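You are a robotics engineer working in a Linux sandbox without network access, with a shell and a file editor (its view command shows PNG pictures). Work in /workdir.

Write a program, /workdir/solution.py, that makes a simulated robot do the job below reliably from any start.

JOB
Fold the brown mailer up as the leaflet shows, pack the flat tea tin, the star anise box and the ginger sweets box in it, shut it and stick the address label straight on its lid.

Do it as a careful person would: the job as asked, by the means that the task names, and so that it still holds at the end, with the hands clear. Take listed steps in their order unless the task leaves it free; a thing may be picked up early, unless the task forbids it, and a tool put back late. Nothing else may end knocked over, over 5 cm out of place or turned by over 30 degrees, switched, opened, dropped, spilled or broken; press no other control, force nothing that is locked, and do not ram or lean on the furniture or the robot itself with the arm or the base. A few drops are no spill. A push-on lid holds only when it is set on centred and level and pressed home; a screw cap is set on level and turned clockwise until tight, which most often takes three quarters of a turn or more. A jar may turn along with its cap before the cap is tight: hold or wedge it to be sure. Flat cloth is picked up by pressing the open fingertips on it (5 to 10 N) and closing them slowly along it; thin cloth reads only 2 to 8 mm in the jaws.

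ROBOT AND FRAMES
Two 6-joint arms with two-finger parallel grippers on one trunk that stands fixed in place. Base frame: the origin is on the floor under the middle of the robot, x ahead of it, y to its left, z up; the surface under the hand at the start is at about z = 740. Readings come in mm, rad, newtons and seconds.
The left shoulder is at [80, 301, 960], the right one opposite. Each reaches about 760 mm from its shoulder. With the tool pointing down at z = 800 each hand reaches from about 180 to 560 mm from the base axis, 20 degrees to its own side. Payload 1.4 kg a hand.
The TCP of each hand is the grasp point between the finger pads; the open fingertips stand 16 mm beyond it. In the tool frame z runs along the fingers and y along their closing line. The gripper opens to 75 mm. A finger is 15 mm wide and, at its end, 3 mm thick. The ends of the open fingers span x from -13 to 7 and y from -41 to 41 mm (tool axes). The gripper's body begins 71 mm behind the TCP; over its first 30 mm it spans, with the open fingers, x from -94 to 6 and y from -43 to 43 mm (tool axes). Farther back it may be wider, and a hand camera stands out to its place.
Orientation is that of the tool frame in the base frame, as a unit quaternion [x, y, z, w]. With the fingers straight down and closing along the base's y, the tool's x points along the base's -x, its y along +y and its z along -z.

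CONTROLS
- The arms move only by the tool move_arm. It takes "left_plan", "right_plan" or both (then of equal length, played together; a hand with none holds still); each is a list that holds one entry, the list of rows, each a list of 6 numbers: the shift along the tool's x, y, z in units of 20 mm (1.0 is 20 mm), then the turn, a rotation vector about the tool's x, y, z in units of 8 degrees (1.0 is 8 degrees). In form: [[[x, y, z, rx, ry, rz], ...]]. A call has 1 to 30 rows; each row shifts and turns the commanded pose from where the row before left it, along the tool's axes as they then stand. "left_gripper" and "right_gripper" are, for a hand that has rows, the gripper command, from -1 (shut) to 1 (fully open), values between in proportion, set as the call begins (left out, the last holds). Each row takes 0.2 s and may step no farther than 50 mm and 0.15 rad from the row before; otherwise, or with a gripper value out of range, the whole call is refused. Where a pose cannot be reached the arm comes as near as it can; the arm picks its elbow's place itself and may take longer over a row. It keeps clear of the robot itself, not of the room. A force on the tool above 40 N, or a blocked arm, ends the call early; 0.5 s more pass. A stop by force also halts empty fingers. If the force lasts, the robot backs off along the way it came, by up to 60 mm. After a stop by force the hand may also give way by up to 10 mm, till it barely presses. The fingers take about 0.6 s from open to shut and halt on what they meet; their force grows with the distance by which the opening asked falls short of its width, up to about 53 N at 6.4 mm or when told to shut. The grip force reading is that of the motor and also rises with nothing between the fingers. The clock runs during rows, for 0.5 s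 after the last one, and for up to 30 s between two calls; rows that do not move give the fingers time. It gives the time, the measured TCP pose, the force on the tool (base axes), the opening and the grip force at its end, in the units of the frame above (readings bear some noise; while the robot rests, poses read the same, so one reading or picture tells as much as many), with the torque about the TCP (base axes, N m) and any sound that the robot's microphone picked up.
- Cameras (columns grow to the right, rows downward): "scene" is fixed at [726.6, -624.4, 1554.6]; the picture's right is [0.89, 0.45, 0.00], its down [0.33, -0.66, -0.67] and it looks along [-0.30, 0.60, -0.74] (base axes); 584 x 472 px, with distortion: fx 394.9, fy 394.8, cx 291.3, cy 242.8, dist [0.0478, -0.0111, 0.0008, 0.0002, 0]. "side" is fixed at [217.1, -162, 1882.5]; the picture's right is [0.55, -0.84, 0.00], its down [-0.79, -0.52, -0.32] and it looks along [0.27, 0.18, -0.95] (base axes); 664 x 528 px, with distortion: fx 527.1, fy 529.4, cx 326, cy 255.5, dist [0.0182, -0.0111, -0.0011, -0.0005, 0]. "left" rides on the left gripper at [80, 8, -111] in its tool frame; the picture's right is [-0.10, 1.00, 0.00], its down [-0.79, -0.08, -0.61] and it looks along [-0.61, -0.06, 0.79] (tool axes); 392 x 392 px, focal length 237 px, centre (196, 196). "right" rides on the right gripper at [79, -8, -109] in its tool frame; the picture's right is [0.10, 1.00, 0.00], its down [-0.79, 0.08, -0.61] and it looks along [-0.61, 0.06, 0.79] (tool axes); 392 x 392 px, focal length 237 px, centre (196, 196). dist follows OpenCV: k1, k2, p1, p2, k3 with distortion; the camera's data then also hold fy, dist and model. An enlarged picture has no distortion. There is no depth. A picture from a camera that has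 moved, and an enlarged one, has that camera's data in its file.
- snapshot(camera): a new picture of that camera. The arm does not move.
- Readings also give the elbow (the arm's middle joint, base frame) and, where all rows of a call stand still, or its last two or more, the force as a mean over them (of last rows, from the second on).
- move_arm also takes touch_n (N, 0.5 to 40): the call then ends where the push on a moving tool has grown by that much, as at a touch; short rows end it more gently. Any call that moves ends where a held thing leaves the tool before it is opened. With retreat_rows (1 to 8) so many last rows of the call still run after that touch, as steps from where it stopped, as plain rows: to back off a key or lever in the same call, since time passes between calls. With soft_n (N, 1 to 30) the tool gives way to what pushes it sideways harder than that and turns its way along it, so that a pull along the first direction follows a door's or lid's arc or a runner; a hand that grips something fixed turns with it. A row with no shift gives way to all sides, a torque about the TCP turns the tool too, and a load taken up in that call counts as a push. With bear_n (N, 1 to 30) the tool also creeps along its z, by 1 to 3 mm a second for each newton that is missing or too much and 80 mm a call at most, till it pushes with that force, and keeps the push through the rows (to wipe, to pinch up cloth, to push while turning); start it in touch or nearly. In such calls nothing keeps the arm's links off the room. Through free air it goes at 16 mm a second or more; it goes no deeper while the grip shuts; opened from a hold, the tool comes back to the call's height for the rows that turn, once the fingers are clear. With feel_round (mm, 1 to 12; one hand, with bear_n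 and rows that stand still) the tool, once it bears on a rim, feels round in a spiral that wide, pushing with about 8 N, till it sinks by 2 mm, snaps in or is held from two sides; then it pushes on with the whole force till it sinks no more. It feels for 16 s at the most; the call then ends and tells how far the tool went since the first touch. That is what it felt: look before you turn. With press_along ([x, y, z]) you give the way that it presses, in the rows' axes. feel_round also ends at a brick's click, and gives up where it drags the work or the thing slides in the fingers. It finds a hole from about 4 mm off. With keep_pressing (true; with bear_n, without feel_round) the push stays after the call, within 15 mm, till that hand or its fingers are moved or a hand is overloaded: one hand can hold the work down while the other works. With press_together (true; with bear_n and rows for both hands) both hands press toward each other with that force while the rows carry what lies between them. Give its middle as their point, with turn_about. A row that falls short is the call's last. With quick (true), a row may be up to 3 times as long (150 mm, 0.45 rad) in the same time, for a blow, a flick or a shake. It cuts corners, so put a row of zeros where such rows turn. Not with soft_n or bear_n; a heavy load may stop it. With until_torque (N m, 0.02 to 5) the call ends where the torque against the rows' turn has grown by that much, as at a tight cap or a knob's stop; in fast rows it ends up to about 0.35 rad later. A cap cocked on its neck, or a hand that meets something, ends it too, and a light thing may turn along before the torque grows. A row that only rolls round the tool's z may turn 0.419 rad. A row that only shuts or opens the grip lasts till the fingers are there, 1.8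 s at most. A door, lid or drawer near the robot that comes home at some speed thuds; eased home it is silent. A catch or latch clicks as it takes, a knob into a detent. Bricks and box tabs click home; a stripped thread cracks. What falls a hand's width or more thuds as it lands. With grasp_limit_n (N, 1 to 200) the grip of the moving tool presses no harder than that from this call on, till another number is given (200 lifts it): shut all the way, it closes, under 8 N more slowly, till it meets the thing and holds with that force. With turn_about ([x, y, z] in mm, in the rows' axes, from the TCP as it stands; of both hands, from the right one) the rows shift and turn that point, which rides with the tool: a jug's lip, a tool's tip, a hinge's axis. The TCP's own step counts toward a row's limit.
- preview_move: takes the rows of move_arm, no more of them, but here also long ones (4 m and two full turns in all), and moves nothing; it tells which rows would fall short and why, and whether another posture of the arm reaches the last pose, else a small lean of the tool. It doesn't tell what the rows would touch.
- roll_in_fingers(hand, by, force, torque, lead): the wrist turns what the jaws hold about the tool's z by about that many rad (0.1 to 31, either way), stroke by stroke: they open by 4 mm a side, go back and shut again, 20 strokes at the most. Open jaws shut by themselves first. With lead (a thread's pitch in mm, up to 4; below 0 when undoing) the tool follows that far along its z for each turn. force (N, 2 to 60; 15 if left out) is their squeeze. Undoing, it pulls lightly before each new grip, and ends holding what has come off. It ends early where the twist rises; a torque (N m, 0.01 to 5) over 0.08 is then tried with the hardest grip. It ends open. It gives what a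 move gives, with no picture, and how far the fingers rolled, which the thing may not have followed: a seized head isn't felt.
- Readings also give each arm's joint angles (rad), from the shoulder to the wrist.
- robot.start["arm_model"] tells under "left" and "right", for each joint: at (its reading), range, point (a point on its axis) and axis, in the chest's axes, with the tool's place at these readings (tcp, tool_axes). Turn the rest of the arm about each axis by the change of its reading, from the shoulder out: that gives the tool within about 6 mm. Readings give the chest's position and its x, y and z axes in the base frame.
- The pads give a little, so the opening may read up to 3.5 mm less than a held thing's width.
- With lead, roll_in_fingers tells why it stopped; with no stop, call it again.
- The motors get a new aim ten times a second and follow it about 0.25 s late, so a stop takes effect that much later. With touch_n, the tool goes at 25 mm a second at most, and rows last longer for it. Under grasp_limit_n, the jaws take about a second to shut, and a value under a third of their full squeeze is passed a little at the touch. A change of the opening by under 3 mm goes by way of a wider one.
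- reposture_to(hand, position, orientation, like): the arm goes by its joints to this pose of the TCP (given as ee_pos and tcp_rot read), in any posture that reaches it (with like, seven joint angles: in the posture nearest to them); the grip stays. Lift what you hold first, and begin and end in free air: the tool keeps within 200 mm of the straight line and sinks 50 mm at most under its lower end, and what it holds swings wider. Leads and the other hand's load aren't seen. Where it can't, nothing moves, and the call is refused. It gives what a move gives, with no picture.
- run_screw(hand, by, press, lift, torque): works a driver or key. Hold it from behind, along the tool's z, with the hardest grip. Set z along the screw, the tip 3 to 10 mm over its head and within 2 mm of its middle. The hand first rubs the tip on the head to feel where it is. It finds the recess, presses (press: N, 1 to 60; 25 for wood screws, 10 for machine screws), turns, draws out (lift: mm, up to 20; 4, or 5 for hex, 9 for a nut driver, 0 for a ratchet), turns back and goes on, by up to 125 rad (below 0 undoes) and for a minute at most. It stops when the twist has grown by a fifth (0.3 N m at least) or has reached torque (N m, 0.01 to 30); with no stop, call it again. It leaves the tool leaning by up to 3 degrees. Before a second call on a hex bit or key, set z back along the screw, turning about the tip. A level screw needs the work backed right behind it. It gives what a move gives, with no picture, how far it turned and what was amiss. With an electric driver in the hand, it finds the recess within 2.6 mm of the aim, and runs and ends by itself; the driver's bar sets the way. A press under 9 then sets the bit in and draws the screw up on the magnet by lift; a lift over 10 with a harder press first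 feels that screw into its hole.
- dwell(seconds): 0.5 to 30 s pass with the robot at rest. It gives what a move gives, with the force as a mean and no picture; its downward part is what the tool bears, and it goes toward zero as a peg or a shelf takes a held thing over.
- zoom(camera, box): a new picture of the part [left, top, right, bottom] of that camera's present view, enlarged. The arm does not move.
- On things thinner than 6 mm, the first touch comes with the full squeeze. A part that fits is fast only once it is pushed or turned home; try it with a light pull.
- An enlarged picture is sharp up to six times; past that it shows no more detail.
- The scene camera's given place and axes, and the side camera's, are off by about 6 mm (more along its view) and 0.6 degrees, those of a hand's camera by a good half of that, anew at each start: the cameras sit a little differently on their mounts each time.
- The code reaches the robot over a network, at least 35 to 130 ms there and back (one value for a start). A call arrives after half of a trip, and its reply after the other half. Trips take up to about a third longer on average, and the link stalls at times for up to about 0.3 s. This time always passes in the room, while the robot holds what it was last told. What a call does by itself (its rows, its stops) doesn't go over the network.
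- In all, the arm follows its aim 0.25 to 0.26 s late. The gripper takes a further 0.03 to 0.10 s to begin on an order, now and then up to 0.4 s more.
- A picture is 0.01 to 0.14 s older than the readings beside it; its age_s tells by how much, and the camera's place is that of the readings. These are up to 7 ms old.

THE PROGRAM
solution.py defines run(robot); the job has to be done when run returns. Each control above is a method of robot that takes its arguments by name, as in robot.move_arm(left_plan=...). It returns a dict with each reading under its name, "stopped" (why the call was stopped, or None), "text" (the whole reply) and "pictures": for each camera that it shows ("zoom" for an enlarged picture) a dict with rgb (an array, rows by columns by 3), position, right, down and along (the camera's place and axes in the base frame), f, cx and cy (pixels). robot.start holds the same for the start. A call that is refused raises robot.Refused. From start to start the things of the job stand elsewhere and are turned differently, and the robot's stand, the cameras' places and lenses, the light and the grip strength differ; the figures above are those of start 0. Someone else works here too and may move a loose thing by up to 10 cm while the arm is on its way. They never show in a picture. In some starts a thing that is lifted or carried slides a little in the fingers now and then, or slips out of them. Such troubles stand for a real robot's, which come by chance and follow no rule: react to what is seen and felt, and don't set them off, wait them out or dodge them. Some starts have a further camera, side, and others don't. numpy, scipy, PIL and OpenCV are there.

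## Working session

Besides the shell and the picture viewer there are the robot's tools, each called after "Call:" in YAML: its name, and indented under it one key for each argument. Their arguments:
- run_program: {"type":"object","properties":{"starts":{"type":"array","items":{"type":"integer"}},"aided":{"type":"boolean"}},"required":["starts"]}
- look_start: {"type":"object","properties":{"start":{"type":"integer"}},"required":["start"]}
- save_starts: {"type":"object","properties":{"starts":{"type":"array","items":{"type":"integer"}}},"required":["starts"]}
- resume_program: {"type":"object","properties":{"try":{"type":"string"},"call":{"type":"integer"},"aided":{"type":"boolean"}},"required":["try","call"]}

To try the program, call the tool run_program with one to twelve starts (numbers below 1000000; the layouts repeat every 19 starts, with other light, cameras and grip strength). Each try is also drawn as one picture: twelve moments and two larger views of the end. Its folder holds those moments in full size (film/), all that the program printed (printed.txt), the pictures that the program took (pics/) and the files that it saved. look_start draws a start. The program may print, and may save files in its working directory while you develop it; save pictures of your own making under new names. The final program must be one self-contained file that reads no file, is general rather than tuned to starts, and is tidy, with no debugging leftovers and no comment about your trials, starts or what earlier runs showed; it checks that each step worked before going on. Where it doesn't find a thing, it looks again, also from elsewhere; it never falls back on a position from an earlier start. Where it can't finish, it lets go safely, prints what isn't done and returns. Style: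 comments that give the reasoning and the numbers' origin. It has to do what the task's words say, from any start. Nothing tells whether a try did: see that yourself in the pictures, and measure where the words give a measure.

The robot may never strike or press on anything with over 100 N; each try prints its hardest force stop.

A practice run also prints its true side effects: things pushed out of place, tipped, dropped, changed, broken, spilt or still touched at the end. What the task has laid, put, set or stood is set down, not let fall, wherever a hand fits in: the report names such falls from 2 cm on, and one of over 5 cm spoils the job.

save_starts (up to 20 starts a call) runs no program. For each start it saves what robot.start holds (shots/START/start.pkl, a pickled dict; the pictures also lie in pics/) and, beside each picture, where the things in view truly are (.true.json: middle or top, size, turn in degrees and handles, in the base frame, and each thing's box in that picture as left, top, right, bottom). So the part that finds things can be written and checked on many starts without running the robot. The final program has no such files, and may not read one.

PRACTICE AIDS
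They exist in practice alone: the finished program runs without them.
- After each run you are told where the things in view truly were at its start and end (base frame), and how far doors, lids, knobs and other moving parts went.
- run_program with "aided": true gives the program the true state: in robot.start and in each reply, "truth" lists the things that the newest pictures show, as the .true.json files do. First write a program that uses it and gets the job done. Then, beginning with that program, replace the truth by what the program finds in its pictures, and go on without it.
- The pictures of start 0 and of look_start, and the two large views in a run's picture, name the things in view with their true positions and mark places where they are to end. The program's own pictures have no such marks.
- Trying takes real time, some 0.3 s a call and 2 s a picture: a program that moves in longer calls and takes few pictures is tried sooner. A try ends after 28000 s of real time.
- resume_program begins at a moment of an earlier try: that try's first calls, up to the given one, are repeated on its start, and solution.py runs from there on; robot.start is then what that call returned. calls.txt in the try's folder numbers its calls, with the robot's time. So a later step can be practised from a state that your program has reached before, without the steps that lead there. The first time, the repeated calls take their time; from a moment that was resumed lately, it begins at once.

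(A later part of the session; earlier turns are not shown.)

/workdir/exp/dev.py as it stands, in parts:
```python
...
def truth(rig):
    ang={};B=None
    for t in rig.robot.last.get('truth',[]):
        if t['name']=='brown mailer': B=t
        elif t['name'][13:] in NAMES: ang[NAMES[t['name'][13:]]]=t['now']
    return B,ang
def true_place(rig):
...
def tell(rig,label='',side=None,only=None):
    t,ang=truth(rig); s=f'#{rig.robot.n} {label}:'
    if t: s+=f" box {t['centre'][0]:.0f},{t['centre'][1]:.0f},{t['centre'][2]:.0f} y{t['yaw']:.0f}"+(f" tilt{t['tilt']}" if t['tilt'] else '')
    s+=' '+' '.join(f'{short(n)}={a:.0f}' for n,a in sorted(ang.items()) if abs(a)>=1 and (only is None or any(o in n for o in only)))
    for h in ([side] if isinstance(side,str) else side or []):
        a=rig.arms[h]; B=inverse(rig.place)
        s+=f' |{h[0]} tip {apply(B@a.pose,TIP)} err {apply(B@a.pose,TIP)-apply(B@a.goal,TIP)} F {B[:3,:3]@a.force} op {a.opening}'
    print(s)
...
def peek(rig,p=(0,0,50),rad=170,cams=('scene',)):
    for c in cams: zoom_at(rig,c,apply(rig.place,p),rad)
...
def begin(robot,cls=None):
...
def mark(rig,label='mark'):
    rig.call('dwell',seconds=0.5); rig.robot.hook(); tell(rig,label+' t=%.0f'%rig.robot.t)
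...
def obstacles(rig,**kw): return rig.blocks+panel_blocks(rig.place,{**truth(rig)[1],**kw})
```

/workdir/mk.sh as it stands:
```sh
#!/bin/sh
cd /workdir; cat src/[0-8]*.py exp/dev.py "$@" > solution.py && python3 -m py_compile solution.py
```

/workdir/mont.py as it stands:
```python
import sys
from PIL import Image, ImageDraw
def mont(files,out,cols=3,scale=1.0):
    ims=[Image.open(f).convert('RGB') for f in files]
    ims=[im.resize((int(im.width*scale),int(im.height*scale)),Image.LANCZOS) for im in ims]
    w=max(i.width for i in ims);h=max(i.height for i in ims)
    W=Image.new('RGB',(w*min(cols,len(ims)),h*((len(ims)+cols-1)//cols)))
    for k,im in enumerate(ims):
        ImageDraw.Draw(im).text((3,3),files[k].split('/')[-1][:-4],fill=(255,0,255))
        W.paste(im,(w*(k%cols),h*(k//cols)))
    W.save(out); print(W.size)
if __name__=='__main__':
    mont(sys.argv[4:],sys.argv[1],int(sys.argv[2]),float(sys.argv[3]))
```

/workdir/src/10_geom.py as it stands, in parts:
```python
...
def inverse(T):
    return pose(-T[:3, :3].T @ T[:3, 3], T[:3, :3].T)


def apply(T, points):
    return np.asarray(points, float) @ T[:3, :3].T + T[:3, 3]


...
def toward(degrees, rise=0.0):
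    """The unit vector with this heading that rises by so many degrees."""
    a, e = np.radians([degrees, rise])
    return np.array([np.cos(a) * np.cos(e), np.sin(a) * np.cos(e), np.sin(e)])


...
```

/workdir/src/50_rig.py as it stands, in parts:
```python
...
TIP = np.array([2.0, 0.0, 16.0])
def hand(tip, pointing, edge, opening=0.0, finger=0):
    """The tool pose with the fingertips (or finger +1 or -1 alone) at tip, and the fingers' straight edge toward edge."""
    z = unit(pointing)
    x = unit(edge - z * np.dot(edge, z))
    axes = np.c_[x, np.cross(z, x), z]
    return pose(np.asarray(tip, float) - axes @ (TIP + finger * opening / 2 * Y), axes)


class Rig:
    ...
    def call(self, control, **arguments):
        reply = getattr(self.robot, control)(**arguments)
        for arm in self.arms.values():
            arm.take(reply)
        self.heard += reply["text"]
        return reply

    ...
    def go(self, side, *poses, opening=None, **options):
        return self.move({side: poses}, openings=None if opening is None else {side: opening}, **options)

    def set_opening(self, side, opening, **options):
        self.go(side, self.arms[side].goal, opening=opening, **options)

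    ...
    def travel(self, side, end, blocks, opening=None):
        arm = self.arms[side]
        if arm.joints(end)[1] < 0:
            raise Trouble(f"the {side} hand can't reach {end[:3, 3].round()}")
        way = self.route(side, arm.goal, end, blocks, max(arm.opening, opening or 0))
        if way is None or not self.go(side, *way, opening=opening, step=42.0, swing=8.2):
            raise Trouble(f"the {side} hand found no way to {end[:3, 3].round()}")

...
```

Call:
resume_program:
  try: "runs/006_start5"
  call: 58
  aided: true

```text
start 5: the program ran to its end; ended at 177 s after 22 calls; force stops 0; side effects: parcel is still touched; picture: runs/007_start5/film.png
truly, at the start (base frame, mm): brown mailer middle [351.0, 77.0, 741.0], turned -101.0 degrees; flat tea tin middle [357.0, 367.0, 748.0], turned 117.0 degrees; brown mailer inside top [355.0, 76.0, 743.0], turned -101.0 degrees; star anise box middle [500.0, 462.0, 748.0], turned 99.0 degrees; ginger sweets box middle [573.0, 297.0, 748.0], turned -51.0 degrees; address label middle [387.0, -320.0, 815.0], turned -79.0 degrees; brown mailer right front ear middle [238.0, -20.0, 741.0], turned to -0.0 degrees (shut 90.0, open 0.0); brown mailer left inner wall middle [390.0, 276.0, 741.0], turned to 0.0 degrees (shut 90.0, open 0.0); brown mailer right outer wall middle [327.0, -49.0, 741.0], turned to -0.0 degrees (shut 90.0, open 0.0); brown mailer right wall top middle [319.0, -86.0, 741.0], turned to 0.0 degrees (shut 90.0, open 0.0); brown mailer left wall top middle [383.0, 239.0, 741.0], turned to 0.0 degrees (shut 90.0, open 0.0); brown mailer front wall middle [259.0, 94.0, 741.0], turned to 0.0 degrees (shut 90.0, open 0.0); brown mailer right inner wall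 middle [312.0, -123.0, 741.0], turned to 0.0 degrees (shut 90.0, open 0.0); brown mailer left outer wall middle [375.0, 202.0, 741.0], turned to -0.0 degrees (shut 90.0, open 0.0); brown mailer left front ear middle [283.0, 208.0, 741.0], turned to -0.0 degrees (shut 90.0, open 0.0); brown mailer right back ear middle [419.0, -55.0, 741.0], turned to 0.0 degrees (shut 90.0, open 0.0)
truly, at the end (base frame, mm): brown mailer middle [351.0, 76.0, 741.0], turned -101.0 degrees; flat tea tin middle [357.0, 367.0, 748.0], turned 117.0 degrees; brown mailer inside top [355.0, 76.0, 743.0], turned -101.0 degrees; star anise box middle [500.0, 462.0, 748.0], turned 99.0 degrees; ginger sweets box middle [573.0, 297.0, 748.0], turned -51.0 degrees; address label middle [387.0, -320.0, 815.0], turned -79.0 degrees; brown mailer right inner wall middle [312.0, -123.0, 742.0], turned to -0.0 degrees (shut 90.0, open 0.0); brown mailer right wall top middle [319.0, -86.0, 742.0], turned to -0.0 degrees (shut 90.0, open 0.0); brown mailer left outer wall middle [375.0, 202.0, 741.0], turned to 0.0 degrees (shut 90.0, open 0.0); brown mailer right outer wall middle [326.0, -49.0, 741.0], turned to 0.0 degrees (shut 90.0, open 0.0); brown mailer back wall middle [443.0, 59.0, 741.0], turned to 0.0 degrees (shut 90.0, open 0.0); brown mailer front wall middle [259.0, 94.0, 741.0], turned to 0.0 degrees (shut 90.0, open 0.0); brown mailer left back ear middle [464.0, 173.0, 741.0], turned to 0.0 degrees (shut 90.0, open 0.0); brown mailer left front ear middle [283.0, 208.0, 742.0], turned to 0.0 degrees (shut 90.0, open 0.0); brown mailer left wall top middle [382.0, 239.0, 742.0], turned to -0.0 degrees (shut 90.0, open 0.0); brown mailer right back ear middle [419.0, -55.0, 742.0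], turned to 0.0 degrees (shut 90.0, open 0.0)
truly, parts that move: brown mailer right front ear turns from 90 (shut) to 0 (open) degrees: -0 at the start, -0 to -0 on the way, 0 at the end; brown mailer left inner wall turns from 90 (shut) to 0 (open) degrees: 0 at the start, 0 to 0 on the way, -0 at the end; brown mailer right outer wall turns from 90 (shut) to 0 (open) degrees: -0 at the start, -0 to -0 on the way, 0 at the end; brown mailer right wall top turns from 90 (shut) to 0 (open) degrees: 0 at the start, 0 to 0 on the way, -0 at the end; brown mailer left wall top turns from 90 (shut) to 0 (open) degrees: 0 at the start, 0 to 0 on the way, -0 at the end; brown mailer front wall turns from 90 (shut) to 0 (open) degrees: 0 at the start, 0 to 0 on the way, 0 at the end; brown mailer right inner wall turns from 90 (shut) to 0 (open) degrees: 0 at the start, 0 to 0 on the way, -0 at the end; brown mailer left outer wall turns from 90 (shut) to 0 (open) degrees: -0 at the start, -0 to -0 on the way, 0 at the end
resumed at call 58 time 152.8 mismatch 0.5
#59 above: box 351,77,741 y-101  |l tip [-31.2  -0.4  16.2] err [-1.2 -0.4  1.2] F [-0.6 -4.6  2.4] op 0.0
#60 z4: box 351,77,741 y-101  |l tip [-30.7  -0.1   5.7] err [-0.7 -0.1  1.7] F [-0.2  0.5  1.7] op 0.0
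#61 z2: box 351,77,741 y-101  |l tip [-30.3  -0.2   4. ] err [-0.3 -0.2  2. ] F [-1.3 -0.7  2.8] op 0.0
#62 z0: box 351,77,741 y-101  |l tip [-30.1  -0.4   3.5] err [-0.1 -0.3  3.5] F [-0.8 -3.8  6. ] op 0.0
#63 z-3: box 351,77,741 y-101  |l tip [-29.3  -1.1   2.8] err [ 0.7 -1.   5.8] F [-2.8 -0.8 10.6] op 0.0
-1 [[223.8   0.   21.2]
 [245.    0.   -0. ]]
#64 above: box 351,76,741 y-101  |r tip [231.8   2.7  27.7] err [-2.6  2.8  2.1] F [-1.8 -0.3  4.6] op 30.0
#65 245,4: box 351,76,741 y-101  |r tip [232.2   0.5  16.4] err [-2.2  0.5  1.8] F [-0.  -1.   4.1] op 30.0
#66 245,2: box 351,76,741 y-101  |r tip [232.4  -0.   14.4] err [-2.  -0.   1.8] F [-1.7 -0.9  3.3] op 30.0
#67 245,0: box 351,76,741 y-101  |r tip [232.5   0.1  12.8] err [-1.9  0.1  2.2] F [-1.6 -3.7  4.4] op 30.0
#68 238,0: box 351,76,741 y-101  |r tip [228.2  -0.7  12.8] err [ 0.8 -0.7  2.2] F [8.8 1.3 7.8] op 30.0
#69 234,0: box 351,76,741 y-101  |r tip [225.2  -0.7  12.5] err [ 1.8 -0.7  1.9] F [11.1  0.2 13.5] op 30.0
#71 231,0: box 351,76,741 y-101  |r tip [222.7  -0.7  12.3] err [ 2.3 -0.6  1.7] F [10.8 -1.1 12. ] op 30.0
#72 231,4: box 351,76,741 y-101  |r tip [222.9  -0.8  13. ] err [ 2.5 -0.8 -1.6] F [ 3.9  3.3 -1. ] op 30.1
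#73 231,8: box 351,76,741 y-101  |r tip [221.4   0.4  17.3] err [ 1.   0.4 -1.3] F [ 0.1  2.4 -1.9] op 30.0
#74 230,14: box 351,76,741 y-101  |r tip [220.2   1.4  23.6] err [ 0.8  1.4 -1. ] F [ 0.3  0.8 -3. ] op 30.0
#76 226,20: box 351,76,741 y-101  |r tip [215.4   0.4  29.8] err [ 0.   0.4 -0.8] F [ 0.2  2.1 -2.1] op 30.0
#77 220,25: box 351,76,741 y-101  |r tip [208.6   0.2  35.6] err [-0.8  0.2  0. ] F [ 0.1  3.  -3.4] op 30.0
#78 210,30: box 351,76,741 y-101  |r tip [199.2  -0.6  40.4] err [-0.2 -0.6 -0.2] F [ 0.4  1.5 -1.9] op 30.0
#80 mark t=176: box 351,76,741 y-101
```

```bash
cd /workdir; cat > zs.sh <<'E'
#!/bin/sh
# montage of the last run's zooms: zs.sh cols scale [sed-range]
cd /workdir; d=${D:-$(ls -dt runs/* | head -1)}; python3 mont.py v/a.png $1 $2 $(ls $d/pics/*.png | grep -v /000_ | sed -n "${3:-1,\$}p")
E
chmod +x zs.sh; ls runs/007_start5/pics | tail -8; ./zs.sh 3 0.7
```

```text
091_zoom.json
091_zoom.png
096_zoom.json
096_zoom.png
100_zoom.json
100_zoom.png
(1224, 332)
```

View /workdir/v/a.png

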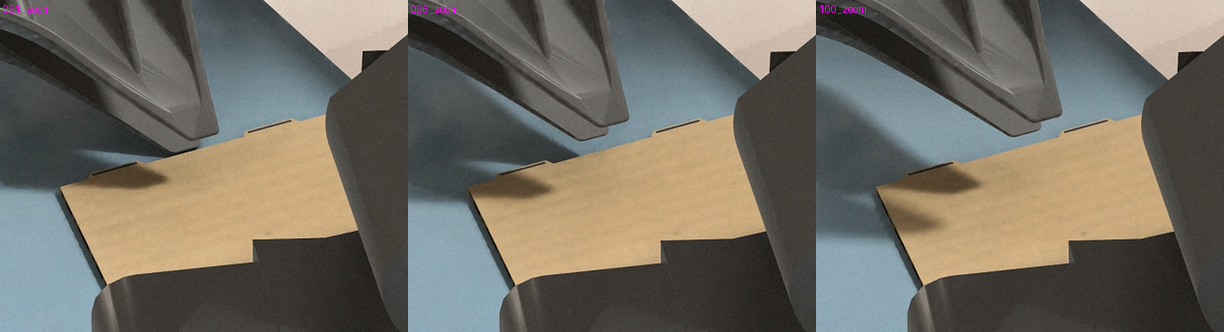

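```bash
cd /workdir && cat > exp/e4.py <<'E'
def run(robot):
    rig=begin(robot); B=rig.place
    H=lambda z: B@hand((-30,0,z),toward(0,-70),-Y)
    rig.go('left',H(-5))
    op=40; s=-1; a=rig.arms['right']
    def W(x,z): return B@hand((x,0,z),toward(180,-el),s*Y,op,finger=s)
    for el in (80,60,33):
        rig.travel('right',W(245,15),obstacles(rig),opening=op)
        for x,z in [(242,-1),(235,-1),(230,-1),(229,4),(228,10),(224,20),(210,30)]:
            rig.go('right',W(x,z),step=4); tell(rig,f'el{el} {x},{z} {apply(inverse(B)@a.pose,TIP+s*op/2*Y)} F{B[:3,:3].T@a.force}')
        peek(rig,(200,0,20),60)
        rig.go('right',W(250,30))
    mark(rig)
E
./mk.sh exp/e4.py
```

```text
(no output)
```

Call:
resume_program:
  try: "runs/007_start5"
  call: 80
  aided: true

```text
start 5: the program ran to its end; ended at 212 s after 32 calls; force stops 0; side effects: parcel is still touched; parcel label feed is still touched; picture: runs/008_start5/film.png
truly, at the start (base frame, mm): brown mailer middle [351.0, 77.0, 741.0], turned -101.0 degrees; flat tea tin middle [357.0, 367.0, 748.0], turned 117.0 degrees; brown mailer inside top [355.0, 76.0, 743.0], turned -101.0 degrees; star anise box middle [500.0, 462.0, 748.0], turned 99.0 degrees; ginger sweets box middle [573.0, 297.0, 748.0], turned -51.0 degrees; address label middle [387.0, -320.0, 815.0], turned -79.0 degrees; brown mailer right front ear middle [238.0, -20.0, 741.0], turned to -0.0 degrees (shut 90.0, open 0.0); brown mailer left inner wall middle [390.0, 276.0, 741.0], turned to 0.0 degrees (shut 90.0, open 0.0); brown mailer right outer wall middle [327.0, -49.0, 741.0], turned to -0.0 degrees (shut 90.0, open 0.0); brown mailer right wall top middle [319.0, -86.0, 741.0],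 turned to 0.0 degrees (shut 90.0, open 0.0); brown mailer left wall top middle [383.0, 239.0, 741.0], turned to 0.0 degrees (shut 90.0, open 0.0); brown mailer front wall middle [259.0, 94.0, 741.0], turned to 0.0 degrees (shut 90.0, open 0.0); brown mailer right inner wall middle [312.0, -123.0, 741.0], turned to 0.0 degrees (shut 90.0, open 0.0); brown mailer left outer wall middle [375.0, 202.0, 741.0], turned to -0.0 degrees (shut 90.0, open 0.0); brown mailer left front ear middle [283.0, 208.0, 741.0], turned to -0.0 degrees (shut 90.0, open 0.0); brown mailer right back ear middle [419.0, -55.0, 741.0], turned to 0.0 degrees (shut 90.0, open 0.0)
truly, at the end (base frame, mm): brown mailer middle [351.0, 76.0, 741.0], turned -101.0 degrees; flat tea tin middle [357.0, 367.0, 748.0], turned 117.0 degrees; brown mailer inside top [355.0, 75.0, 743.0], turned -101.0 degrees; star anise box middle [500.0, 462.0, 748.0], turned 99.0 degrees; ginger sweets box middle [573.0, 297.0, 748.0], turned -51.0 degrees; address label middle [386.0, -325.0, 815.0], turned -77.0 degrees; brown mailer right inner wall middle [312.0, -123.0, 742.0], turned to 0.0 degrees (shut 90.0, open 0.0); brown mailer left outer wall middle [375.0, 202.0, 741.0], turned to 0.0 degrees (shut 90.0, open 0.0); brown mailer right wall top middle [319.0, -87.0, 742.0], turned to -0.0 degrees (shut 90.0, open 0.0); brown mailer back wall middle [443.0, 58.0, 741.0], turned to 0.0 degrees (shut 90.0, open 0.0); brown mailer front wall middle [259.0, 94.0, 741.0], turned to 0.0 degrees (shut 90.0, open 0.0); brown mailer left back ear middle [463.0, 173.0, 741.0], turned to 0.0 degrees (shut 90.0, open 0.0); brown mailer left front ear middle [282.0, 208.0, 742.0], turned to 0.0 degrees (shut 90.0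, open 0.0); brown mailer left wall top middle [382.0, 239.0, 742.0], turned to -0.0 degrees (shut 90.0, open 0.0); brown mailer right outer wall middle [326.0, -50.0, 741.0], turned to 0.0 degrees (shut 90.0, open 0.0); brown mailer right front ear middle [238.0, -21.0, 742.0], turned to 0.0 degrees (shut 90.0, open 0.0)
truly, parts that move: brown mailer right front ear turns from 90 (shut) to 0 (open) degrees: -0 at the start, -0 to -0 on the way, 0 at the end; brown mailer left inner wall turns from 90 (shut) to 0 (open) degrees: 0 at the start, 0 to 0 on the way, -0 at the end; brown mailer right outer wall turns from 90 (shut) to 0 (open) degrees: -0 at the start, -0 to 0.4 on the way, 0 at the end; brown mailer right wall top turns from 90 (shut) to 0 (open) degrees: 0 at the start, 0 to 0 on the way, -0 at the end; brown mailer left wall top turns from 90 (shut) to 0 (open) degrees: 0 at the start, 0 to 0 on the way, -0 at the end; brown mailer front wall turns from 90 (shut) to 0 (open) degrees: 0 at the start, 0 to 0 on the way, 0 at the end; brown mailer right inner wall turns from 90 (shut) to 0 (open) degrees: 0 at the start, 0 to 0 on the way, 0 at the end; brown mailer left outer wall turns from 90 (shut) to 0 (open) degrees: -0 at the start, -0 to -0 on the way, 0 at the end
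resumed at call 80 time 176.5 mismatch 0.4
#83 el80 242,-1 [241.9   0.9  -0.1] F[1.7 0.4 7.5]: box 351,76,741 y-101 
#84 el80 235,-1 [241.1   0.4  -0. ] F[ 4.9 -0.1  9.1]: box 351,76,741 y-101 
#85 el80 230,-1 [240.7   0.5  -0.1] F[4.8 1.  9.5]: box 351,76,741 y-101 
#86 el80 229,4 [234.2   0.1   2.3] F[-0.9  3.7 -3. ]: box 351,76,741 y-101 
#87 el80 228,10 [229.8   0.8   8.2] F[ 0.9 -0.  -1.4]: box 351,76,741 y-101 
#88 el80 224,20 [225.1   0.6  18.3] F[-0.7  0.8 -3.4]: box 351,76,741 y-101 
#89 el80 210,30 [210.1   0.2  28.2] F[ 2.  -0.9 -0.4]: box 351,76,741 y-101 
#93 el60 242,-1 [242.1   0.6   0.8] F[ 4.5 -0.  13.6]: box 351,76,741 y-101 
#94 el60 235,-1 [241.    0.5   0.4] F[13.4  3.2 21.3]: box 351,76,741 y-101 
#95 el60 230,-1 [240.4   0.    0.2] F[18.1  3.5 28. ]: box 351,76,741 y-101 
#96 el60 229,4 [240.6   0.8   0.9] F[10.6  4.2 12.7]: box 351,76,741 y-101 
#97 el60 228,10 [230.4  -0.5   7.2] F[ 0.   3.  -1.2]: box 351,76,741 y-101 
#98 el60 224,20 [223.9   0.7  17.9] F[ 0.7 -0.4 -1. ]: box 351,76,741 y-101 
#99 el60 210,30 [208.2   0.4  28.8] F[ 0.7  1.5 -3.2]: box 351,76,741 y-101 
#103 el33 242,-1 [234.5  -0.8   9.7] F[  2.9 -11.4  21.8]: box 351,76,741 y-101 
#104 el33 235,-1 [229.4   2.7   6. ] F[ 1.4 -2.7 10.6]: box 351,76,741 y-101 
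#105 el33 230,-1 [225.2   3.2   5. ] F[ 3.8 -3.9  8.3]: box 351,76,741 y-101 
#106 el33 229,4 [226.1   2.1   6. ] F[-0.4  2.5 -3.7]: box 351,76,741 y-101 
#107 el33 228,10 [226.2   0.9   9.7] F[ 0.6  1.  -2.9]: box 351,76,741 y-101 
#108 el33 224,20 [222.7   0.3  18.4] F[-0.3  1.  -2.3]: box 351,76,741 y-101 
#109 el33 210,30 [209.   -0.3  28.7] F[ 0.6  0.8 -2.4]: box 351,76,741 y-101 
#112 mark t=212: box 351,76,741 y-101
```

```bash
cd /workdir; tail -2 runs/007_start5/calls.txt; ./zs.sh 3 0.6
```

```text
79 175.4 s zoom
80 176.5 s dwell
(1050, 285)
```

```bash
cd /workdir && cat > exp/e4.py <<'E'
def run(robot):
    rig=begin(robot); B=rig.place=true_place(rig)
    op=40; s=-1; a=rig.arms['right']
    def W(x,z): return B@hand((x,0,z),toward(180,-el),s*Y,op,finger=s)
    el=60; rig.go('right',W(235,40))
    def rep(l):
        an=truth(rig)[1]; print(f'el{el} {l} {apply(inverse(B)@a.pose,TIP+s*op/2*Y)} F{B[:3,:3].T@a.force}',[an.get('right '+n) for n in('wall','rim','liner')],truth(rig)[0]['centre'][:2])
    for el,push in ((85,220),(60,220)):
        rig.go('right',W(245,15))
        rig.go('right',W(243,1),step=4);rep('down')
        z0=1
        for k in range(2):
            z0+=0.8-apply(inverse(B)@a.pose,TIP+s*op/2*Y)[2]; rig.go('right',W(243,z0));rep(f'down {z0:.1f}')
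        for x,z in [(238,z0+.5),(234,z0+1),(228,z0+1),(push,z0+1),(push,3),(push,5),(push,7),(push,10),(push,14),(push-3,25)]:
            rig.go('right',W(x,z),step=4); rep(f'{x},{z:.1f}')
            if z in(5,25):  peek(rig,(230,0,5),35)
        rig.go('right',W(250,30))
    mark(rig)
E
./mk.sh exp/e4.py
```

```text
(no output)
```

Call:
resume_program:
  try: "runs/007_start5"
  call: 80
  aided: true

```text
start 5: the program ran to its end; ended at 208 s after 36 calls; force stops 0; side effects: parcel is still touched; picture: runs/009_start5/film.png
truly, at the start (base frame, mm): brown mailer middle [351.0, 77.0, 741.0], turned -101.0 degrees; flat tea tin middle [357.0, 367.0, 748.0], turned 117.0 degrees; brown mailer inside top [355.0, 76.0, 743.0], turned -101.0 degrees; star anise box middle [500.0, 462.0, 748.0], turned 99.0 degrees; ginger sweets box middle [573.0, 297.0, 748.0], turned -51.0 degrees; address label middle [387.0, -320.0, 815.0], turned -79.0 degrees; brown mailer right front ear middle [238.0, -20.0, 741.0], turned to -0.0 degrees (shut 90.0, open 0.0); brown mailer left inner wall middle [390.0, 276.0, 741.0], turned to 0.0 degrees (shut 90.0, open 0.0); brown mailer right outer wall middle [327.0, -49.0, 741.0], turned to -0.0 degrees (shut 90.0, open 0.0); brown mailer right wall top middle [319.0, -86.0, 741.0], turned to 0.0 degrees (shut 90.0, open 0.0); brown mailer left wall top middle [383.0, 239.0, 741.0], turned to 0.0 degrees (shut 90.0, open 0.0); brown mailer front wall middle [259.0, 94.0, 741.0], turned to 0.0 degrees (shut 90.0, open 0.0); brown mailer right inner wall middle [312.0, -123.0, 741.0], turned to 0.0 degrees (shut 90.0, open 0.0); brown mailer left outer wall middle [375.0, 202.0, 741.0], turned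 to -0.0 degrees (shut 90.0, open 0.0); brown mailer left front ear middle [283.0, 208.0, 741.0], turned to -0.0 degrees (shut 90.0, open 0.0); brown mailer right back ear middle [419.0, -55.0, 741.0], turned to 0.0 degrees (shut 90.0, open 0.0)
truly, at the end (base frame, mm): brown mailer middle [351.0, 77.0, 741.0], turned -101.0 degrees; flat tea tin middle [357.0, 367.0, 748.0], turned 117.0 degrees; brown mailer inside top [355.0, 77.0, 743.0], turned -101.0 degrees; star anise box middle [500.0, 462.0, 748.0], turned 99.0 degrees; ginger sweets box middle [573.0, 297.0, 748.0], turned -51.0 degrees; address label middle [387.0, -320.0, 815.0], turned -79.0 degrees; brown mailer right inner wall middle [311.0, -122.0, 742.0], turned to 0.4 degrees (shut 90.0, open 0.0); brown mailer right wall top middle [318.0, -85.0, 742.0], turned to 0.2 degrees (shut 90.0, open 0.0); brown mailer left outer wall middle [376.0, 203.0, 742.0], turned to 0.1 degrees (shut 90.0, open 0.0); brown mailer back wall middle [443.0, 59.0, 741.0], turned to 0.0 degrees (shut 90.0, open 0.0); brown mailer front wall middle [259.0, 96.0, 742.0], turned to 0.1 degrees (shut 90.0, open 0.0); brown mailer left back ear middle [464.0, 174.0, 741.0], turned to 0.0 degrees (shut 90.0, open 0.0); brown mailer right outer wall middle [326.0, -48.0, 742.0], turned to 0.1 degrees (shut 90.0, open 0.0); brown mailer left front ear middle [283.0, 210.0, 742.0], turned to 0.0 degrees (shut 90.0, open 0.0); brown mailer left wall top middle [383.0, 240.0, 742.0], turned to -0.0 degrees (shut 90.0, open 0.0); brown mailer right back ear middle [418.0, -55.0, 741.0], turned to 0.0 degrees (shut 90.0, open 0.0)
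truly, parts that move: brown mailer right front ear turns from 90 (shut) to 0 (open) degrees: -0 at the start, -0 to -0 on the way, -0 at the end; brown mailer left inner wall turns from 90 (shut) to 0 (open) degrees: 0 at the start, 0 to 0 on the way, 0 at the end; brown mailer right outer wall turns from 90 (shut) to 0 (open) degrees: -0 at the start, -0 to 0.7 on the way, 0.1 at the end; brown mailer right wall top turns from 90 (shut) to 0 (open) degrees: 0 at the start, 0 to 5.5 on the way, 0.2 at the end; brown mailer left wall top turns from 90 (shut) to 0 (open) degrees: 0 at the start, 0 to 0 on the way, -0 at the end; brown mailer front wall turns from 90 (shut) to 0 (open) degrees: 0 at the start, 0 to 0.1 on the way, 0.1 at the end; brown mailer right inner wall turns from 90 (shut) to 0 (open) degrees: 0 at the start, 0 to 5.5 on the way, 0.4 at the end; brown mailer left outer wall turns from 90 (shut) to 0 (open) degrees: -0 at the start, -0 to 0.1 on the way, 0.1 at the end
resumed at call 80 time 176.5 mismatch 0.4
el85 down [243.2   0.2   1.2] F[0.1 1.2 1.7] [0.0, -0.0, -0.0] [351.0, 76.0]
el85 down 0.6 [243.2   0.1   1.2] F[ 0.2 -0.6  1.9] [0.0, -0.0, -0.0] [351.0, 76.0]
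el85 down 0.2 [243.2   0.1   1.2] F[ 0.2 -0.4  1.8] [0.0, -0.0, -0.0] [351.0, 76.0]
el85 238,0.7 [239.2  -0.9   1.2] F[ 2.2 -1.5  1. ] [0.0, -0.0, -0.0] [351.0, 76.0]
el85 234,1.2 [238.8  -1.    0.6] F[ 3.2 -1.   0.3] [0.0, -0.0, -0.0] [351.0, 76.0]
el85 228,1.2 [238.3  -2.    1.2] F[ 6.1 -1.7  4.3] [-0.0, -0.0, 0.0] [351.0, 76.0]
el85 220,1.2 [237.5  -2.    2.3] F[7.9 1.  6. ] [-0.0, -0.0, 0.0] [351.0, 76.0]
el85 220,3.0 [237.4  -1.9   2.6] F[4.9 4.2 3.8] [-0.0, -0.0, 0.0] [351.0, 76.0]
el85 220,5.0 [223.6  -0.7   3.3] F[-0.5  0.5 -0.7] [0.0, -0.0, 0.0] [351.0, 76.0]
el85 220,7.0 [221.7   0.2   5.2] F[ 0.9  1.  -1.3] [0.0, -0.0, 0.0] [351.0, 76.0]
el85 220,10.0 [221.4   1.1   8.1] F[ 0.6 -0.3 -0.6] [0.0, -0.0, 0.0] [351.0, 76.0]
el85 220,14.0 [220.5   1.   12.8] F[ 0.3  0.5 -2. ] [0.0, -0.0, 0.0] [351.0, 76.0]
el85 217,25.0 [217.6   1.3  23.3] F[-1.2  3.4 -2.3] [0.0, -0.0, 0.0] [351.0, 76.0]
el60 down [242.3   0.1   0.8] F[ 0.9 -2.1  1.7] [0.0, -0.0, 0.0] [351.0, 76.0]
el60 down 1.0 [242.3   0.1   0.8] F[ 2.3 -1.2  1.6] [0.0, -0.0, 0.0] [351.0, 76.0]
el60 down 0.9 [242.3   0.1   0.8] F[ 1.1 -0.8  2.1] [0.0, -0.0, 0.0] [351.0, 76.0]
el60 238,1.4 [238.1   0.4   1. ] F[-0.1  0.4  1.1] [0.0, -0.0, 0.0] [351.0, 76.0]
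el60 234,1.9 [237.1  -0.    0.6] F[ 4.5 -0.5  4. ] [0.0, -0.0, 0.0] [351.0, 76.0]
el60 228,1.9 [236.5  -0.1   0.4] F[8.9 2.3 6.8] [0.0, -0.0, 0.0] [351.0, 76.0]
el60 220,1.9 [235.7  -0.8   0. ] F[16.6  3.8 22. ] [0.0, -0.0, 0.0] [351.0, 76.0]
el60 220,3.0 [235.8  -0.7   0.1] F[17.3  2.2 20. ] [0.0, -0.0, 0.0] [351.0, 76.0]
el60 220,5.0 [235.7  -0.5   0.5] F[12.8  3.6 13.8] [0.0, -0.0, 0.0] [351.0, 76.0]
el60 220,7.0 [235.9   0.    1. ] F[10.3  3.6  6.3] [0.0, -0.0, 0.0] [351.0, 76.0]
el60 220,10.0 [235.8   0.3   2. ] F[ 6.1  3.7 -0.5] [-0.0, 0.0, 0.0] [351.0, 76.0]
el60 220,14.0 [235.6   0.    6.6] F[ 3.9  3.5 -1.5] [0.1, 1.8, 1.8] [351.0, 77.0]
el60 217,25.0 [233.1  -1.2  17.3] F[ 6.2 -0.2 -2.9] [0.7, 5.5, 5.5] [351.0, 77.0]
#116 mark t=208: box 351,77,741 y-101
```

```bash
cd /workdir; ./zs.sh 4 0.55
```

```text
(1284, 261)
```

```bash
cd /workdir && cat > exp/e4.py <<'E'
def run(robot):
    rig=begin(robot); B=rig.place=true_place(rig)
    op=40; s=-1; a=rig.arms['right']
    def W(x,z): return B@hand((x,0,z),toward(180,-el),s*Y,op,finger=s)
    el=60; rig.go('right',W(245,15))
    def rep(l):
        an=truth(rig)[1]; print(f'#{rig.robot.n} {l} {apply(inverse(B)@a.pose,TIP+s*op/2*Y)} F{B[:3,:3].T@a.force}',[an.get('right '+n) for n in('wall','rim','liner')],truth(rig)[0]['centre'],truth(rig)[0]['tilt'])
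    rig.go('right',W(243,1.2),W(222,2),W(222,12),W(217,25),step=3);rep('up')
    P=lambda an,r:W(166+r*np.cos(np.radians(an)),r*np.sin(np.radians(an)))
    rig.go('right',P(35,56),P(45,55),step=3);rep(45)
    rig.go('right',P(60,55),step=3);rep(60); peek(rig,(190,0,35),70)
    rig.go('right',P(75,45),step=3);rep(75)
    op=0; rig.go('right',P(40,55),P(10,55),step=5);rep('rel'); rig.go('right',W(270,10));rep('rel');rig.set_opening('right',0)
    el=40
    for an in (60,90,120,150):
        rig.go('right',*[P(x,55) for x in range(10,an+1,10)],step=10);rep(an)
        if an==150: peek(rig,(170,0,35),70)
        rig.go('right',*[P(x,55) for x in range(an,9,-10)],step=20);rep('rel')
    rig.call('dwell',seconds=10);rep('wait')
    mark(rig)
E
./mk.sh exp/e4.py
```

```text
(no output)
```

Call:
resume_program:
  try: "runs/007_start5"
  call: 80
  aided: true

```text
start 5: the program ran to its end; ended at 228 s after 20 calls; force stops 0; side effects: parcel is still touched; picture: runs/010_start5/film.png
truly, at the start (base frame, mm): brown mailer middle [351.0, 77.0, 741.0], turned -101.0 degrees; flat tea tin middle [357.0, 367.0, 748.0], turned 117.0 degrees; brown mailer inside top [355.0, 76.0, 743.0], turned -101.0 degrees; star anise box middle [500.0, 462.0, 748.0], turned 99.0 degrees; ginger sweets box middle [573.0, 297.0, 748.0], turned -51.0 degrees; address label middle [387.0, -320.0, 815.0], turned -79.0 degrees; brown mailer right front ear middle [238.0, -20.0, 741.0], turned to -0.0 degrees (shut 90.0, open 0.0); brown mailer left inner wall middle [390.0, 276.0, 741.0], turned to 0.0 degrees (shut 90.0, open 0.0); brown mailer right outer wall middle [327.0, -49.0, 741.0], turned to -0.0 degrees (shut 90.0, open 0.0); brown mailer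 right wall top middle [319.0, -86.0, 741.0], turned to 0.0 degrees (shut 90.0, open 0.0); brown mailer left wall top middle [383.0, 239.0, 741.0], turned to 0.0 degrees (shut 90.0, open 0.0); brown mailer front wall middle [259.0, 94.0, 741.0], turned to 0.0 degrees (shut 90.0, open 0.0); brown mailer right inner wall middle [312.0, -123.0, 741.0], turned to 0.0 degrees (shut 90.0, open 0.0); brown mailer left outer wall middle [375.0, 202.0, 741.0], turned to -0.0 degrees (shut 90.0, open 0.0); brown mailer left front ear middle [283.0, 208.0, 741.0], turned to -0.0 degrees (shut 90.0, open 0.0); brown mailer right back ear middle [419.0, -55.0, 741.0], turned to 0.0 degrees (shut 90.0, open 0.0)
truly, at the end (base frame, mm): brown mailer middle [351.0, 76.0, 741.0], turned -101.0 degrees; flat tea tin middle [357.0, 367.0, 748.0], turned 117.0 degrees; brown mailer inside top [355.0, 75.0, 743.0], turned -101.0 degrees; star anise box middle [500.0, 462.0, 748.0], turned 99.0 degrees; ginger sweets box middle [573.0, 297.0, 748.0], turned -51.0 degrees; address label middle [387.0, -329.0, 815.0], turned -75.0 degrees; brown mailer right inner wall middle [312.0, -124.0, 742.0], turned to 0.0 degrees (shut 90.0, open 0.0); brown mailer right wall top middle [319.0, -87.0, 742.0], turned to -0.0 degrees (shut 90.0, open 0.0); brown mailer left outer wall middle [375.0, 202.0, 741.0], turned to 0.0 degrees (shut 90.0, open 0.0); brown mailer back wall middle [443.0, 58.0, 741.0], turned to 0.0 degrees (shut 90.0, open 0.0); brown mailer front wall middle [259.0, 94.0, 742.0], turned to 0.0 degrees (shut 90.0, open 0.0); brown mailer right outer wall middle [326.0, -50.0, 742.0], turned to 0.0 degrees (shut 90.0, open 0.0); brown mailer left back ear middle [463.0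, 173.0, 741.0], turned to 0.0 degrees (shut 90.0, open 0.0); brown mailer left front ear middle [282.0, 208.0, 742.0], turned to 0.0 degrees (shut 90.0, open 0.0); brown mailer left wall top middle [382.0, 239.0, 742.0], turned to -0.0 degrees (shut 90.0, open 0.0); brown mailer right back ear middle [419.0, -56.0, 742.0], turned to 0.0 degrees (shut 90.0, open 0.0)
truly, parts that move: brown mailer right front ear turns from 90 (shut) to 0 (open) degrees: -0 at the start, -0 to -0 on the way, -0 at the end; brown mailer left inner wall turns from 90 (shut) to 0 (open) degrees: 0 at the start, 0 to 0 on the way, -0 at the end; brown mailer right outer wall turns from 90 (shut) to 0 (open) degrees: -0 at the start, -0 to -0 on the way, 0 at the end; brown mailer right wall top turns from 90 (shut) to 0 (open) degrees: 0 at the start, 0 to 0 on the way, -0 at the end; brown mailer left wall top turns from 90 (shut) to 0 (open) degrees: 0 at the start, 0 to 0 on the way, -0 at the end; brown mailer front wall turns from 90 (shut) to 0 (open) degrees: 0 at the start, 0 to 0 on the way, 0 at the end; brown mailer right inner wall turns from 90 (shut) to 0 (open) degrees: 0 at the start, 0 to 0 on the way, 0 at the end; brown mailer left outer wall turns from 90 (shut) to 0 (open) degrees: -0 at the start, -0 to -0 on the way, 0 at the end
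resumed at call 80 time 176.5 mismatch 0.4
#82 up [217.1  -0.1  23.4] F[ 1.7  0.4 -1.6] [0.0, -0.0, 0.0] [351.0, 76.0, 741.0] 0
#83 45 [204.8  -0.8  37.4] F[ 0.1  0.4 -1.5] [0.0, -0.0, 0.0] [351.0, 76.0, 741.0] 0
#84 60 [193.5  -0.4  46.5] F[ 0.1 -0.4 -1.3] [0.0, -0.0, 0.0] [351.0, 76.0, 741.0] 0
#86 75 [177.7   0.4  43. ] F[ 1.7 -2.1  0.5] [0.0, -0.0, 0.0] [351.0, 76.0, 741.0] 0
#87 rel [217.6  -1.8  11.2] F[ 0.8 -0.7  7.8] [0.0, -0.0, 0.0] [351.0, 76.0, 741.0] 0
#88 rel [258.6  -7.2  15.5] F[-10.9  -2.8  -1.3] [0.0, -0.0, 0.0] [351.0, 76.0, 741.0] 0
#90 60 [192.9  -1.   46.5] F[ 0.4 -0.7  1.4] [0.0, -0.0, 0.0] [351.0, 76.0, 741.0] 0
#91 rel [218.5  -0.2   9.5] F[-0.5 -1.8  1.9] [0.0, -0.0, 0.0] [351.0, 76.0, 741.0] 0
#92 90 [166.   -1.4  53.7] F[ 1.1 -1.2  2.4] [0.0, -0.0, 0.0] [351.0, 76.0, 741.0] 0
#93 rel [219.9  -0.1   8.8] F[-0.1 -0.9  3.9] [0.0, -0.0, 0.0] [351.0, 76.0, 741.0] 0
#94 120 [137.9  -1.2  46. ] F[ 1.4 -1.7  2.2] [0.0, -0.0, 0.0] [351.0, 76.0, 741.0] 0
#95 rel [220.4  -0.2   6.9] F[-0.1 -1.6  2.7] [0.0, -0.0, 0.0] [351.0, 76.0, 741.0] 0
#96 150 [118.1  -1.   25.9] F[ 2.4 -2.5  3.2] [0.0, -0.0, 0.0] [351.0, 76.0, 741.0] 0
#98 rel [220.2  -0.4   8.2] F[-0.5 -0.4  1.3] [0.0, -0.0, 0.0] [351.0, 76.0, 741.0] 0
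#99 wait [220.3  -0.3   8.2] F[-1.  -1.1  0.7] [0.0, -0.0, 0.0] [351.0, 76.0, 741.0] 0
#100 mark t=228: box 351,76,741 y-101
```

```bash
cd /workdir; ./zs.sh 4 0.55
```

```text
(642, 261)
```

View /workdir/v/a.png

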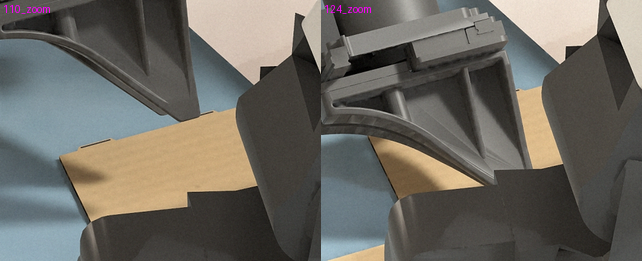

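```bash
cd /workdir && cat > exp/e4.py <<'E'
def run(robot):
    rig=begin(robot); B=rig.place
    H=lambda z: B@hand((50,0,z),toward(180,-70),-Y)
    rig.travel('right',H(15),obstacles(rig)); rig.go('right',H(-6),step=6); tell(rig,'hold','right')
    op=24; s=1; a=rig.arms['left']; el=50
    def W(x,z): return B@hand((-x,0,z),toward(0,-el),-Y,op,finger=s)
    tip=lambda: apply(inverse(B)@a.pose,TIP+s*op/2*Y)
    def rep(l):
        an=truth(rig)[1]; v=[an.get('left '+n) for n in('wall','rim','liner')]
        print(f'#{rig.robot.n} {l} {tip()} F{B[:3,:3].T@a.force}',v); return sum(v)
    rig.travel('left',W(244,15),obstacles(rig),opening=op)
    def lift(z,push):
        rig.go('left',W(243,10),W(242,z),step=6);
        rig.go('left',W(236-push/2,z),W(236-push,z+2),step=3); t=tip(); f=a.force
        rig.go('left',W(236-push,12),W(233-push,22),step=3); return rep(f'el{el} z{z} push{push} at {t} {np.linalg.norm(f):.0f}N')>4
    ok=[]
    for el,z,push in [(60,-1,16),(50,0,12),(50,-1.5,16),(40,0,8),(40,0,14),(40,1.5,14),(32,0,10)]:
        if lift(z,push): ok.append((el,z,push))
        rig.go('left',W(245,22)); B=rig.place=true_place(rig)
    for el,z,push in ok[::-1]:
        if lift(z,push): break
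    else: return
    P=lambda an,r:W(166+r*np.cos(np.radians(an)),r*np.sin(np.radians(an)))
    rig.go('left',P(35,58),P(45,55),step=3);rep(45)
    rig.go('left',P(60,50),step=3);rep(60); peek(rig,(-190,0,35),70)
    rig.go('left',P(75,40),step=3);rep(75)
    rig.go('left',P(10,55),step=8);rep('rel')
    el=32; op=0; rig.go('left',P(10,55),opening=0)
    for an in (60,90,120,150):
        rig.go('left',*[P(x,55) for x in range(10,an+1,10)],step=10);rep(an)
        if an==150: peek(rig,(-170,0,35),70)
        rig.go('left',*[P(x,55) for x in range(an,9,-20)],P(10,55),step=20);rep('rel')
    rig.call('dwell',seconds=10);rep('wait')
    mark(rig)
E
./mk.sh exp/e4.py
```

```text
(no output)
```

Call:
resume_program:
  try: "runs/006_start5"
  call: 58
  aided: true

```text
start 5: the program ran to its end; ended at 255 s after 51 calls; force stops 1, the hardest at 40 N; side effects: parcel is still touched; picture: runs/011_start5/film.png
truly, at the start (base frame, mm): brown mailer middle [351.0, 77.0, 741.0], turned -101.0 degrees; flat tea tin middle [357.0, 367.0, 748.0], turned 117.0 degrees; brown mailer inside top [355.0, 76.0, 743.0], turned -101.0 degrees; star anise box middle [500.0, 462.0, 748.0], turned 99.0 degrees; ginger sweets box middle [573.0, 297.0, 748.0], turned -51.0 degrees; address label middle [387.0, -320.0, 815.0], turned -79.0 degrees; brown mailer right front ear middle [238.0, -20.0, 741.0], turned to -0.0 degrees (shut 90.0, open 0.0); brown mailer left inner wall middle [390.0, 276.0, 741.0], turned to 0.0 degrees (shut 90.0, open 0.0); brown mailer right outer wall middle [327.0, -49.0, 741.0], turned to -0.0 degrees (shut 90.0, open 0.0); brown mailer right wall top middle [319.0, -86.0, 741.0], turned to 0.0 degrees (shut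 90.0, open 0.0); brown mailer left wall top middle [383.0, 239.0, 741.0], turned to 0.0 degrees (shut 90.0, open 0.0); brown mailer front wall middle [259.0, 94.0, 741.0], turned to 0.0 degrees (shut 90.0, open 0.0); brown mailer right inner wall middle [312.0, -123.0, 741.0], turned to 0.0 degrees (shut 90.0, open 0.0); brown mailer left outer wall middle [375.0, 202.0, 741.0], turned to -0.0 degrees (shut 90.0, open 0.0); brown mailer left front ear middle [283.0, 208.0, 741.0], turned to -0.0 degrees (shut 90.0, open 0.0); brown mailer right back ear middle [419.0, -55.0, 741.0], turned to 0.0 degrees (shut 90.0, open 0.0)
truly, at the end (base frame, mm): brown mailer middle [349.0, 66.0, 741.0], turned -102.0 degrees; flat tea tin middle [351.0, 356.0, 748.0], turned 115.0 degrees; brown mailer inside top [352.0, 65.0, 743.0], turned -102.0 degrees; star anise box middle [500.0, 462.0, 748.0], turned 99.0 degrees; ginger sweets box middle [573.0, 297.0, 748.0], turned -51.0 degrees; address label middle [387.0, -320.0, 815.0], turned -79.0 degrees; brown mailer left inner wall middle [391.0, 265.0, 743.0], turned to 0.6 degrees (shut 90.0, open 0.0); brown mailer left wall top middle [383.0, 229.0, 742.0], turned to 0.5 degrees (shut 90.0, open 0.0); brown mailer right outer wall middle [322.0, -59.0, 742.0], turned to 0.1 degrees (shut 90.0, open 0.0); brown mailer back wall middle [440.0, 47.0, 741.0], turned to 0.0 degrees (shut 90.0, open 0.0); brown mailer front wall middle [257.0, 86.0, 742.0], turned to 0.2 degrees (shut 90.0, open 0.0); brown mailer left outer wall middle [375.0, 192.0, 742.0], turned to 0.2 degrees (shut 90.0, open 0.0); brown mailer right back ear middle [414.0, -67.0, 742.0], turned to 0.2 degrees (shut 90.0, open 0.0); brown mailer right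 front ear middle [234.0, -28.0, 742.0], turned to 0.2 degrees (shut 90.0, open 0.0); brown mailer right wall top middle [314.0, -96.0, 742.0], turned to -0.1 degrees (shut 90.0, open 0.0); brown mailer left front ear middle [283.0, 199.0, 742.0], turned to 0.0 degrees (shut 90.0, open 0.0)
truly, parts that move: brown mailer right front ear turns from 90 (shut) to 0 (open) degrees: -0 at the start, -0 to 0.2 on the way, 0.2 at the end; brown mailer left inner wall turns from 90 (shut) to 0 (open) degrees: 0 at the start, 0 to 11.5 on the way, 0.6 at the end; brown mailer right outer wall turns from 90 (shut) to 0 (open) degrees: -0 at the start, -0 to 0.2 on the way, 0.1 at the end; brown mailer right wall top turns from 90 (shut) to 0 (open) degrees: 0 at the start, -0.1 to 0 on the way, -0.1 at the end; brown mailer left wall top turns from 90 (shut) to 0 (open) degrees: 0 at the start, 0 to 9.7 on the way, 0.5 at the end; brown mailer front wall turns from 90 (shut) to 0 (open) degrees: 0 at the start, 0 to 0.3 on the way, 0.2 at the end; brown mailer right inner wall turns from 90 (shut) to 0 (open) degrees: 0 at the start, 0 to 0 on the way, -0 at the end; brown mailer left outer wall turns from 90 (shut) to 0 (open) degrees: -0 at the start, -0 to 6.9 on the way, 0.2 at the end
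-0.6 16.8] op 0.0
#64 el60 z-1 push16 at [-232.8    0.     1.7] 13N [-218.7   -0.4   21.1] F[-2.1  3.8 -2.3] [0.2, 0.4, 0.3]
#68 el50 z0 push12 at [-233.1    0.5    2.6] 13N [-222.6   -0.6   21.2] F[-2.2  2.5 -1.6] [0.5, 1.1, 1.2]
#72 el50 z-1.5 push16 at [-227.4   -0.8    2.2] 9N [-223.    -0.8   18.6] F[-1.3 -1.  -1.5] [6.9, 5.0, 4.5]
#76 el40 z0 push8 at [-233.7   -1.5    3. ] 9N [-233.1   -1.7   16.6] F[-8.2  3.3 -1.6] [3.2, 2.8, 2.6]
#80 el40 z0 push14 at [-232.9   -1.1    2.4] 13N [-232.9   -0.7   13.9] F[-9.   3.8 -2.3] [2.0, 3.0, 2.8]
#84 el40 z1.5 push14 at [-233.2   -1.3    2.8] 12N [-232.9   -1.1   13.3] F[-7.8  1.6 -1.6] [2.1, 2.8, 2.6]
#88 el32 z0 push10 at [-231.7   -3.7    6. ] 4N [-225.4   -2.2   20.4] F[-2.5  2.8 -1.6] [-0.0, 0.1, 0.3]
#92 el40 z1.5 push14 at [-233.4   -2.6    2.8] 12N [-232.5   -2.2   13.9] F[-8.6  0.7 -1.6] [0.9, 3.6, 3.5]
#93 45 [-227.2   -2.4   27.8] F[-14.1   1.7   2.7] [-0.0, 9.7, 11.1]
#94 60 [-223.4   -1.4   27.7] F[-18.4   0.2   4.1] [-0.0, 9.3, 11.5]
  #96 stops so far: 1, the hardest at 40 N | stopped in row 6 (right hand): the force on the tool passed its limit at 40 N (the readings are from after the stop); the commanded pose is now the measured one
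#96 75 [-224.6    1.5   16.1] F[ 0.4 -1.4  0.1] [0.2, 0.5, 0.7]
  #97 stops so far: 1, the hardest at 40 N
#97 rel [-215.9   -0.4   13.3] F[ 2.9 -4.   1.6] [0.2, 0.5, 0.7]
  #98 stops so far: 1, the hardest at 40 N
  #99 stops so far: 1, the hardest at 40 N
#99 60 [-190.1    0.1   50.3] F[-3.2  2.3 -1.7] [0.2, 0.5, 0.7]
  #100 stops so far: 1, the hardest at 40 N
#100 rel [-215.5   -0.    13.7] F[ 2.7 -2.1  1.5] [0.2, 0.5, 0.7]
  #101 stops so far: 1, the hardest at 40 N
#101 90 [-162.8   -0.    59.2] F[-2.3  3.  -1.6] [0.2, 0.5, 0.7]
  #102 stops so far: 1, the hardest at 40 N
#102 rel [-215.1    0.7   13.3] F[ 0.7 -1.7  1.7] [0.2, 0.5, 0.7]
  #103 stops so far: 1, the hardest at 40 N
#103 120 [-134.5    0.1   52.8] F[-3.   3.3 -2.1] [0.2, 0.5, 0.7]
  #104 stops so far: 1, the hardest at 40 N
#104 rel [-214.7   -0.2   13.9] F[ 5.2 -4.8  2.4] [0.2, 0.5, 0.6]
  #105 stops so far: 1, the hardest at 40 N
#105 150 [-114.3    0.5   33.8] F[-0.7  0.4  1.3] [0.2, 0.5, 0.6]
  #107 stops so far: 1, the hardest at 40 N
#107 rel [-213.8    0.8   13.1] F[ 2.8 -2.6  2.2] [0.2, 0.5, 0.6]
  #108 stops so far: 1, the hardest at 40 N
#108 wait [-213.9    0.8   13. ] F[ 1.2 -1.3  1.3] [0.2, 0.5, 0.6]
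  #109 stops so far: 1, the hardest at 40 N
#109 mark t=255: box 349,66,741 y-102
```

```bash
cd /workdir; ./zs.sh 4 0.55
```

```text
(642, 261)
```

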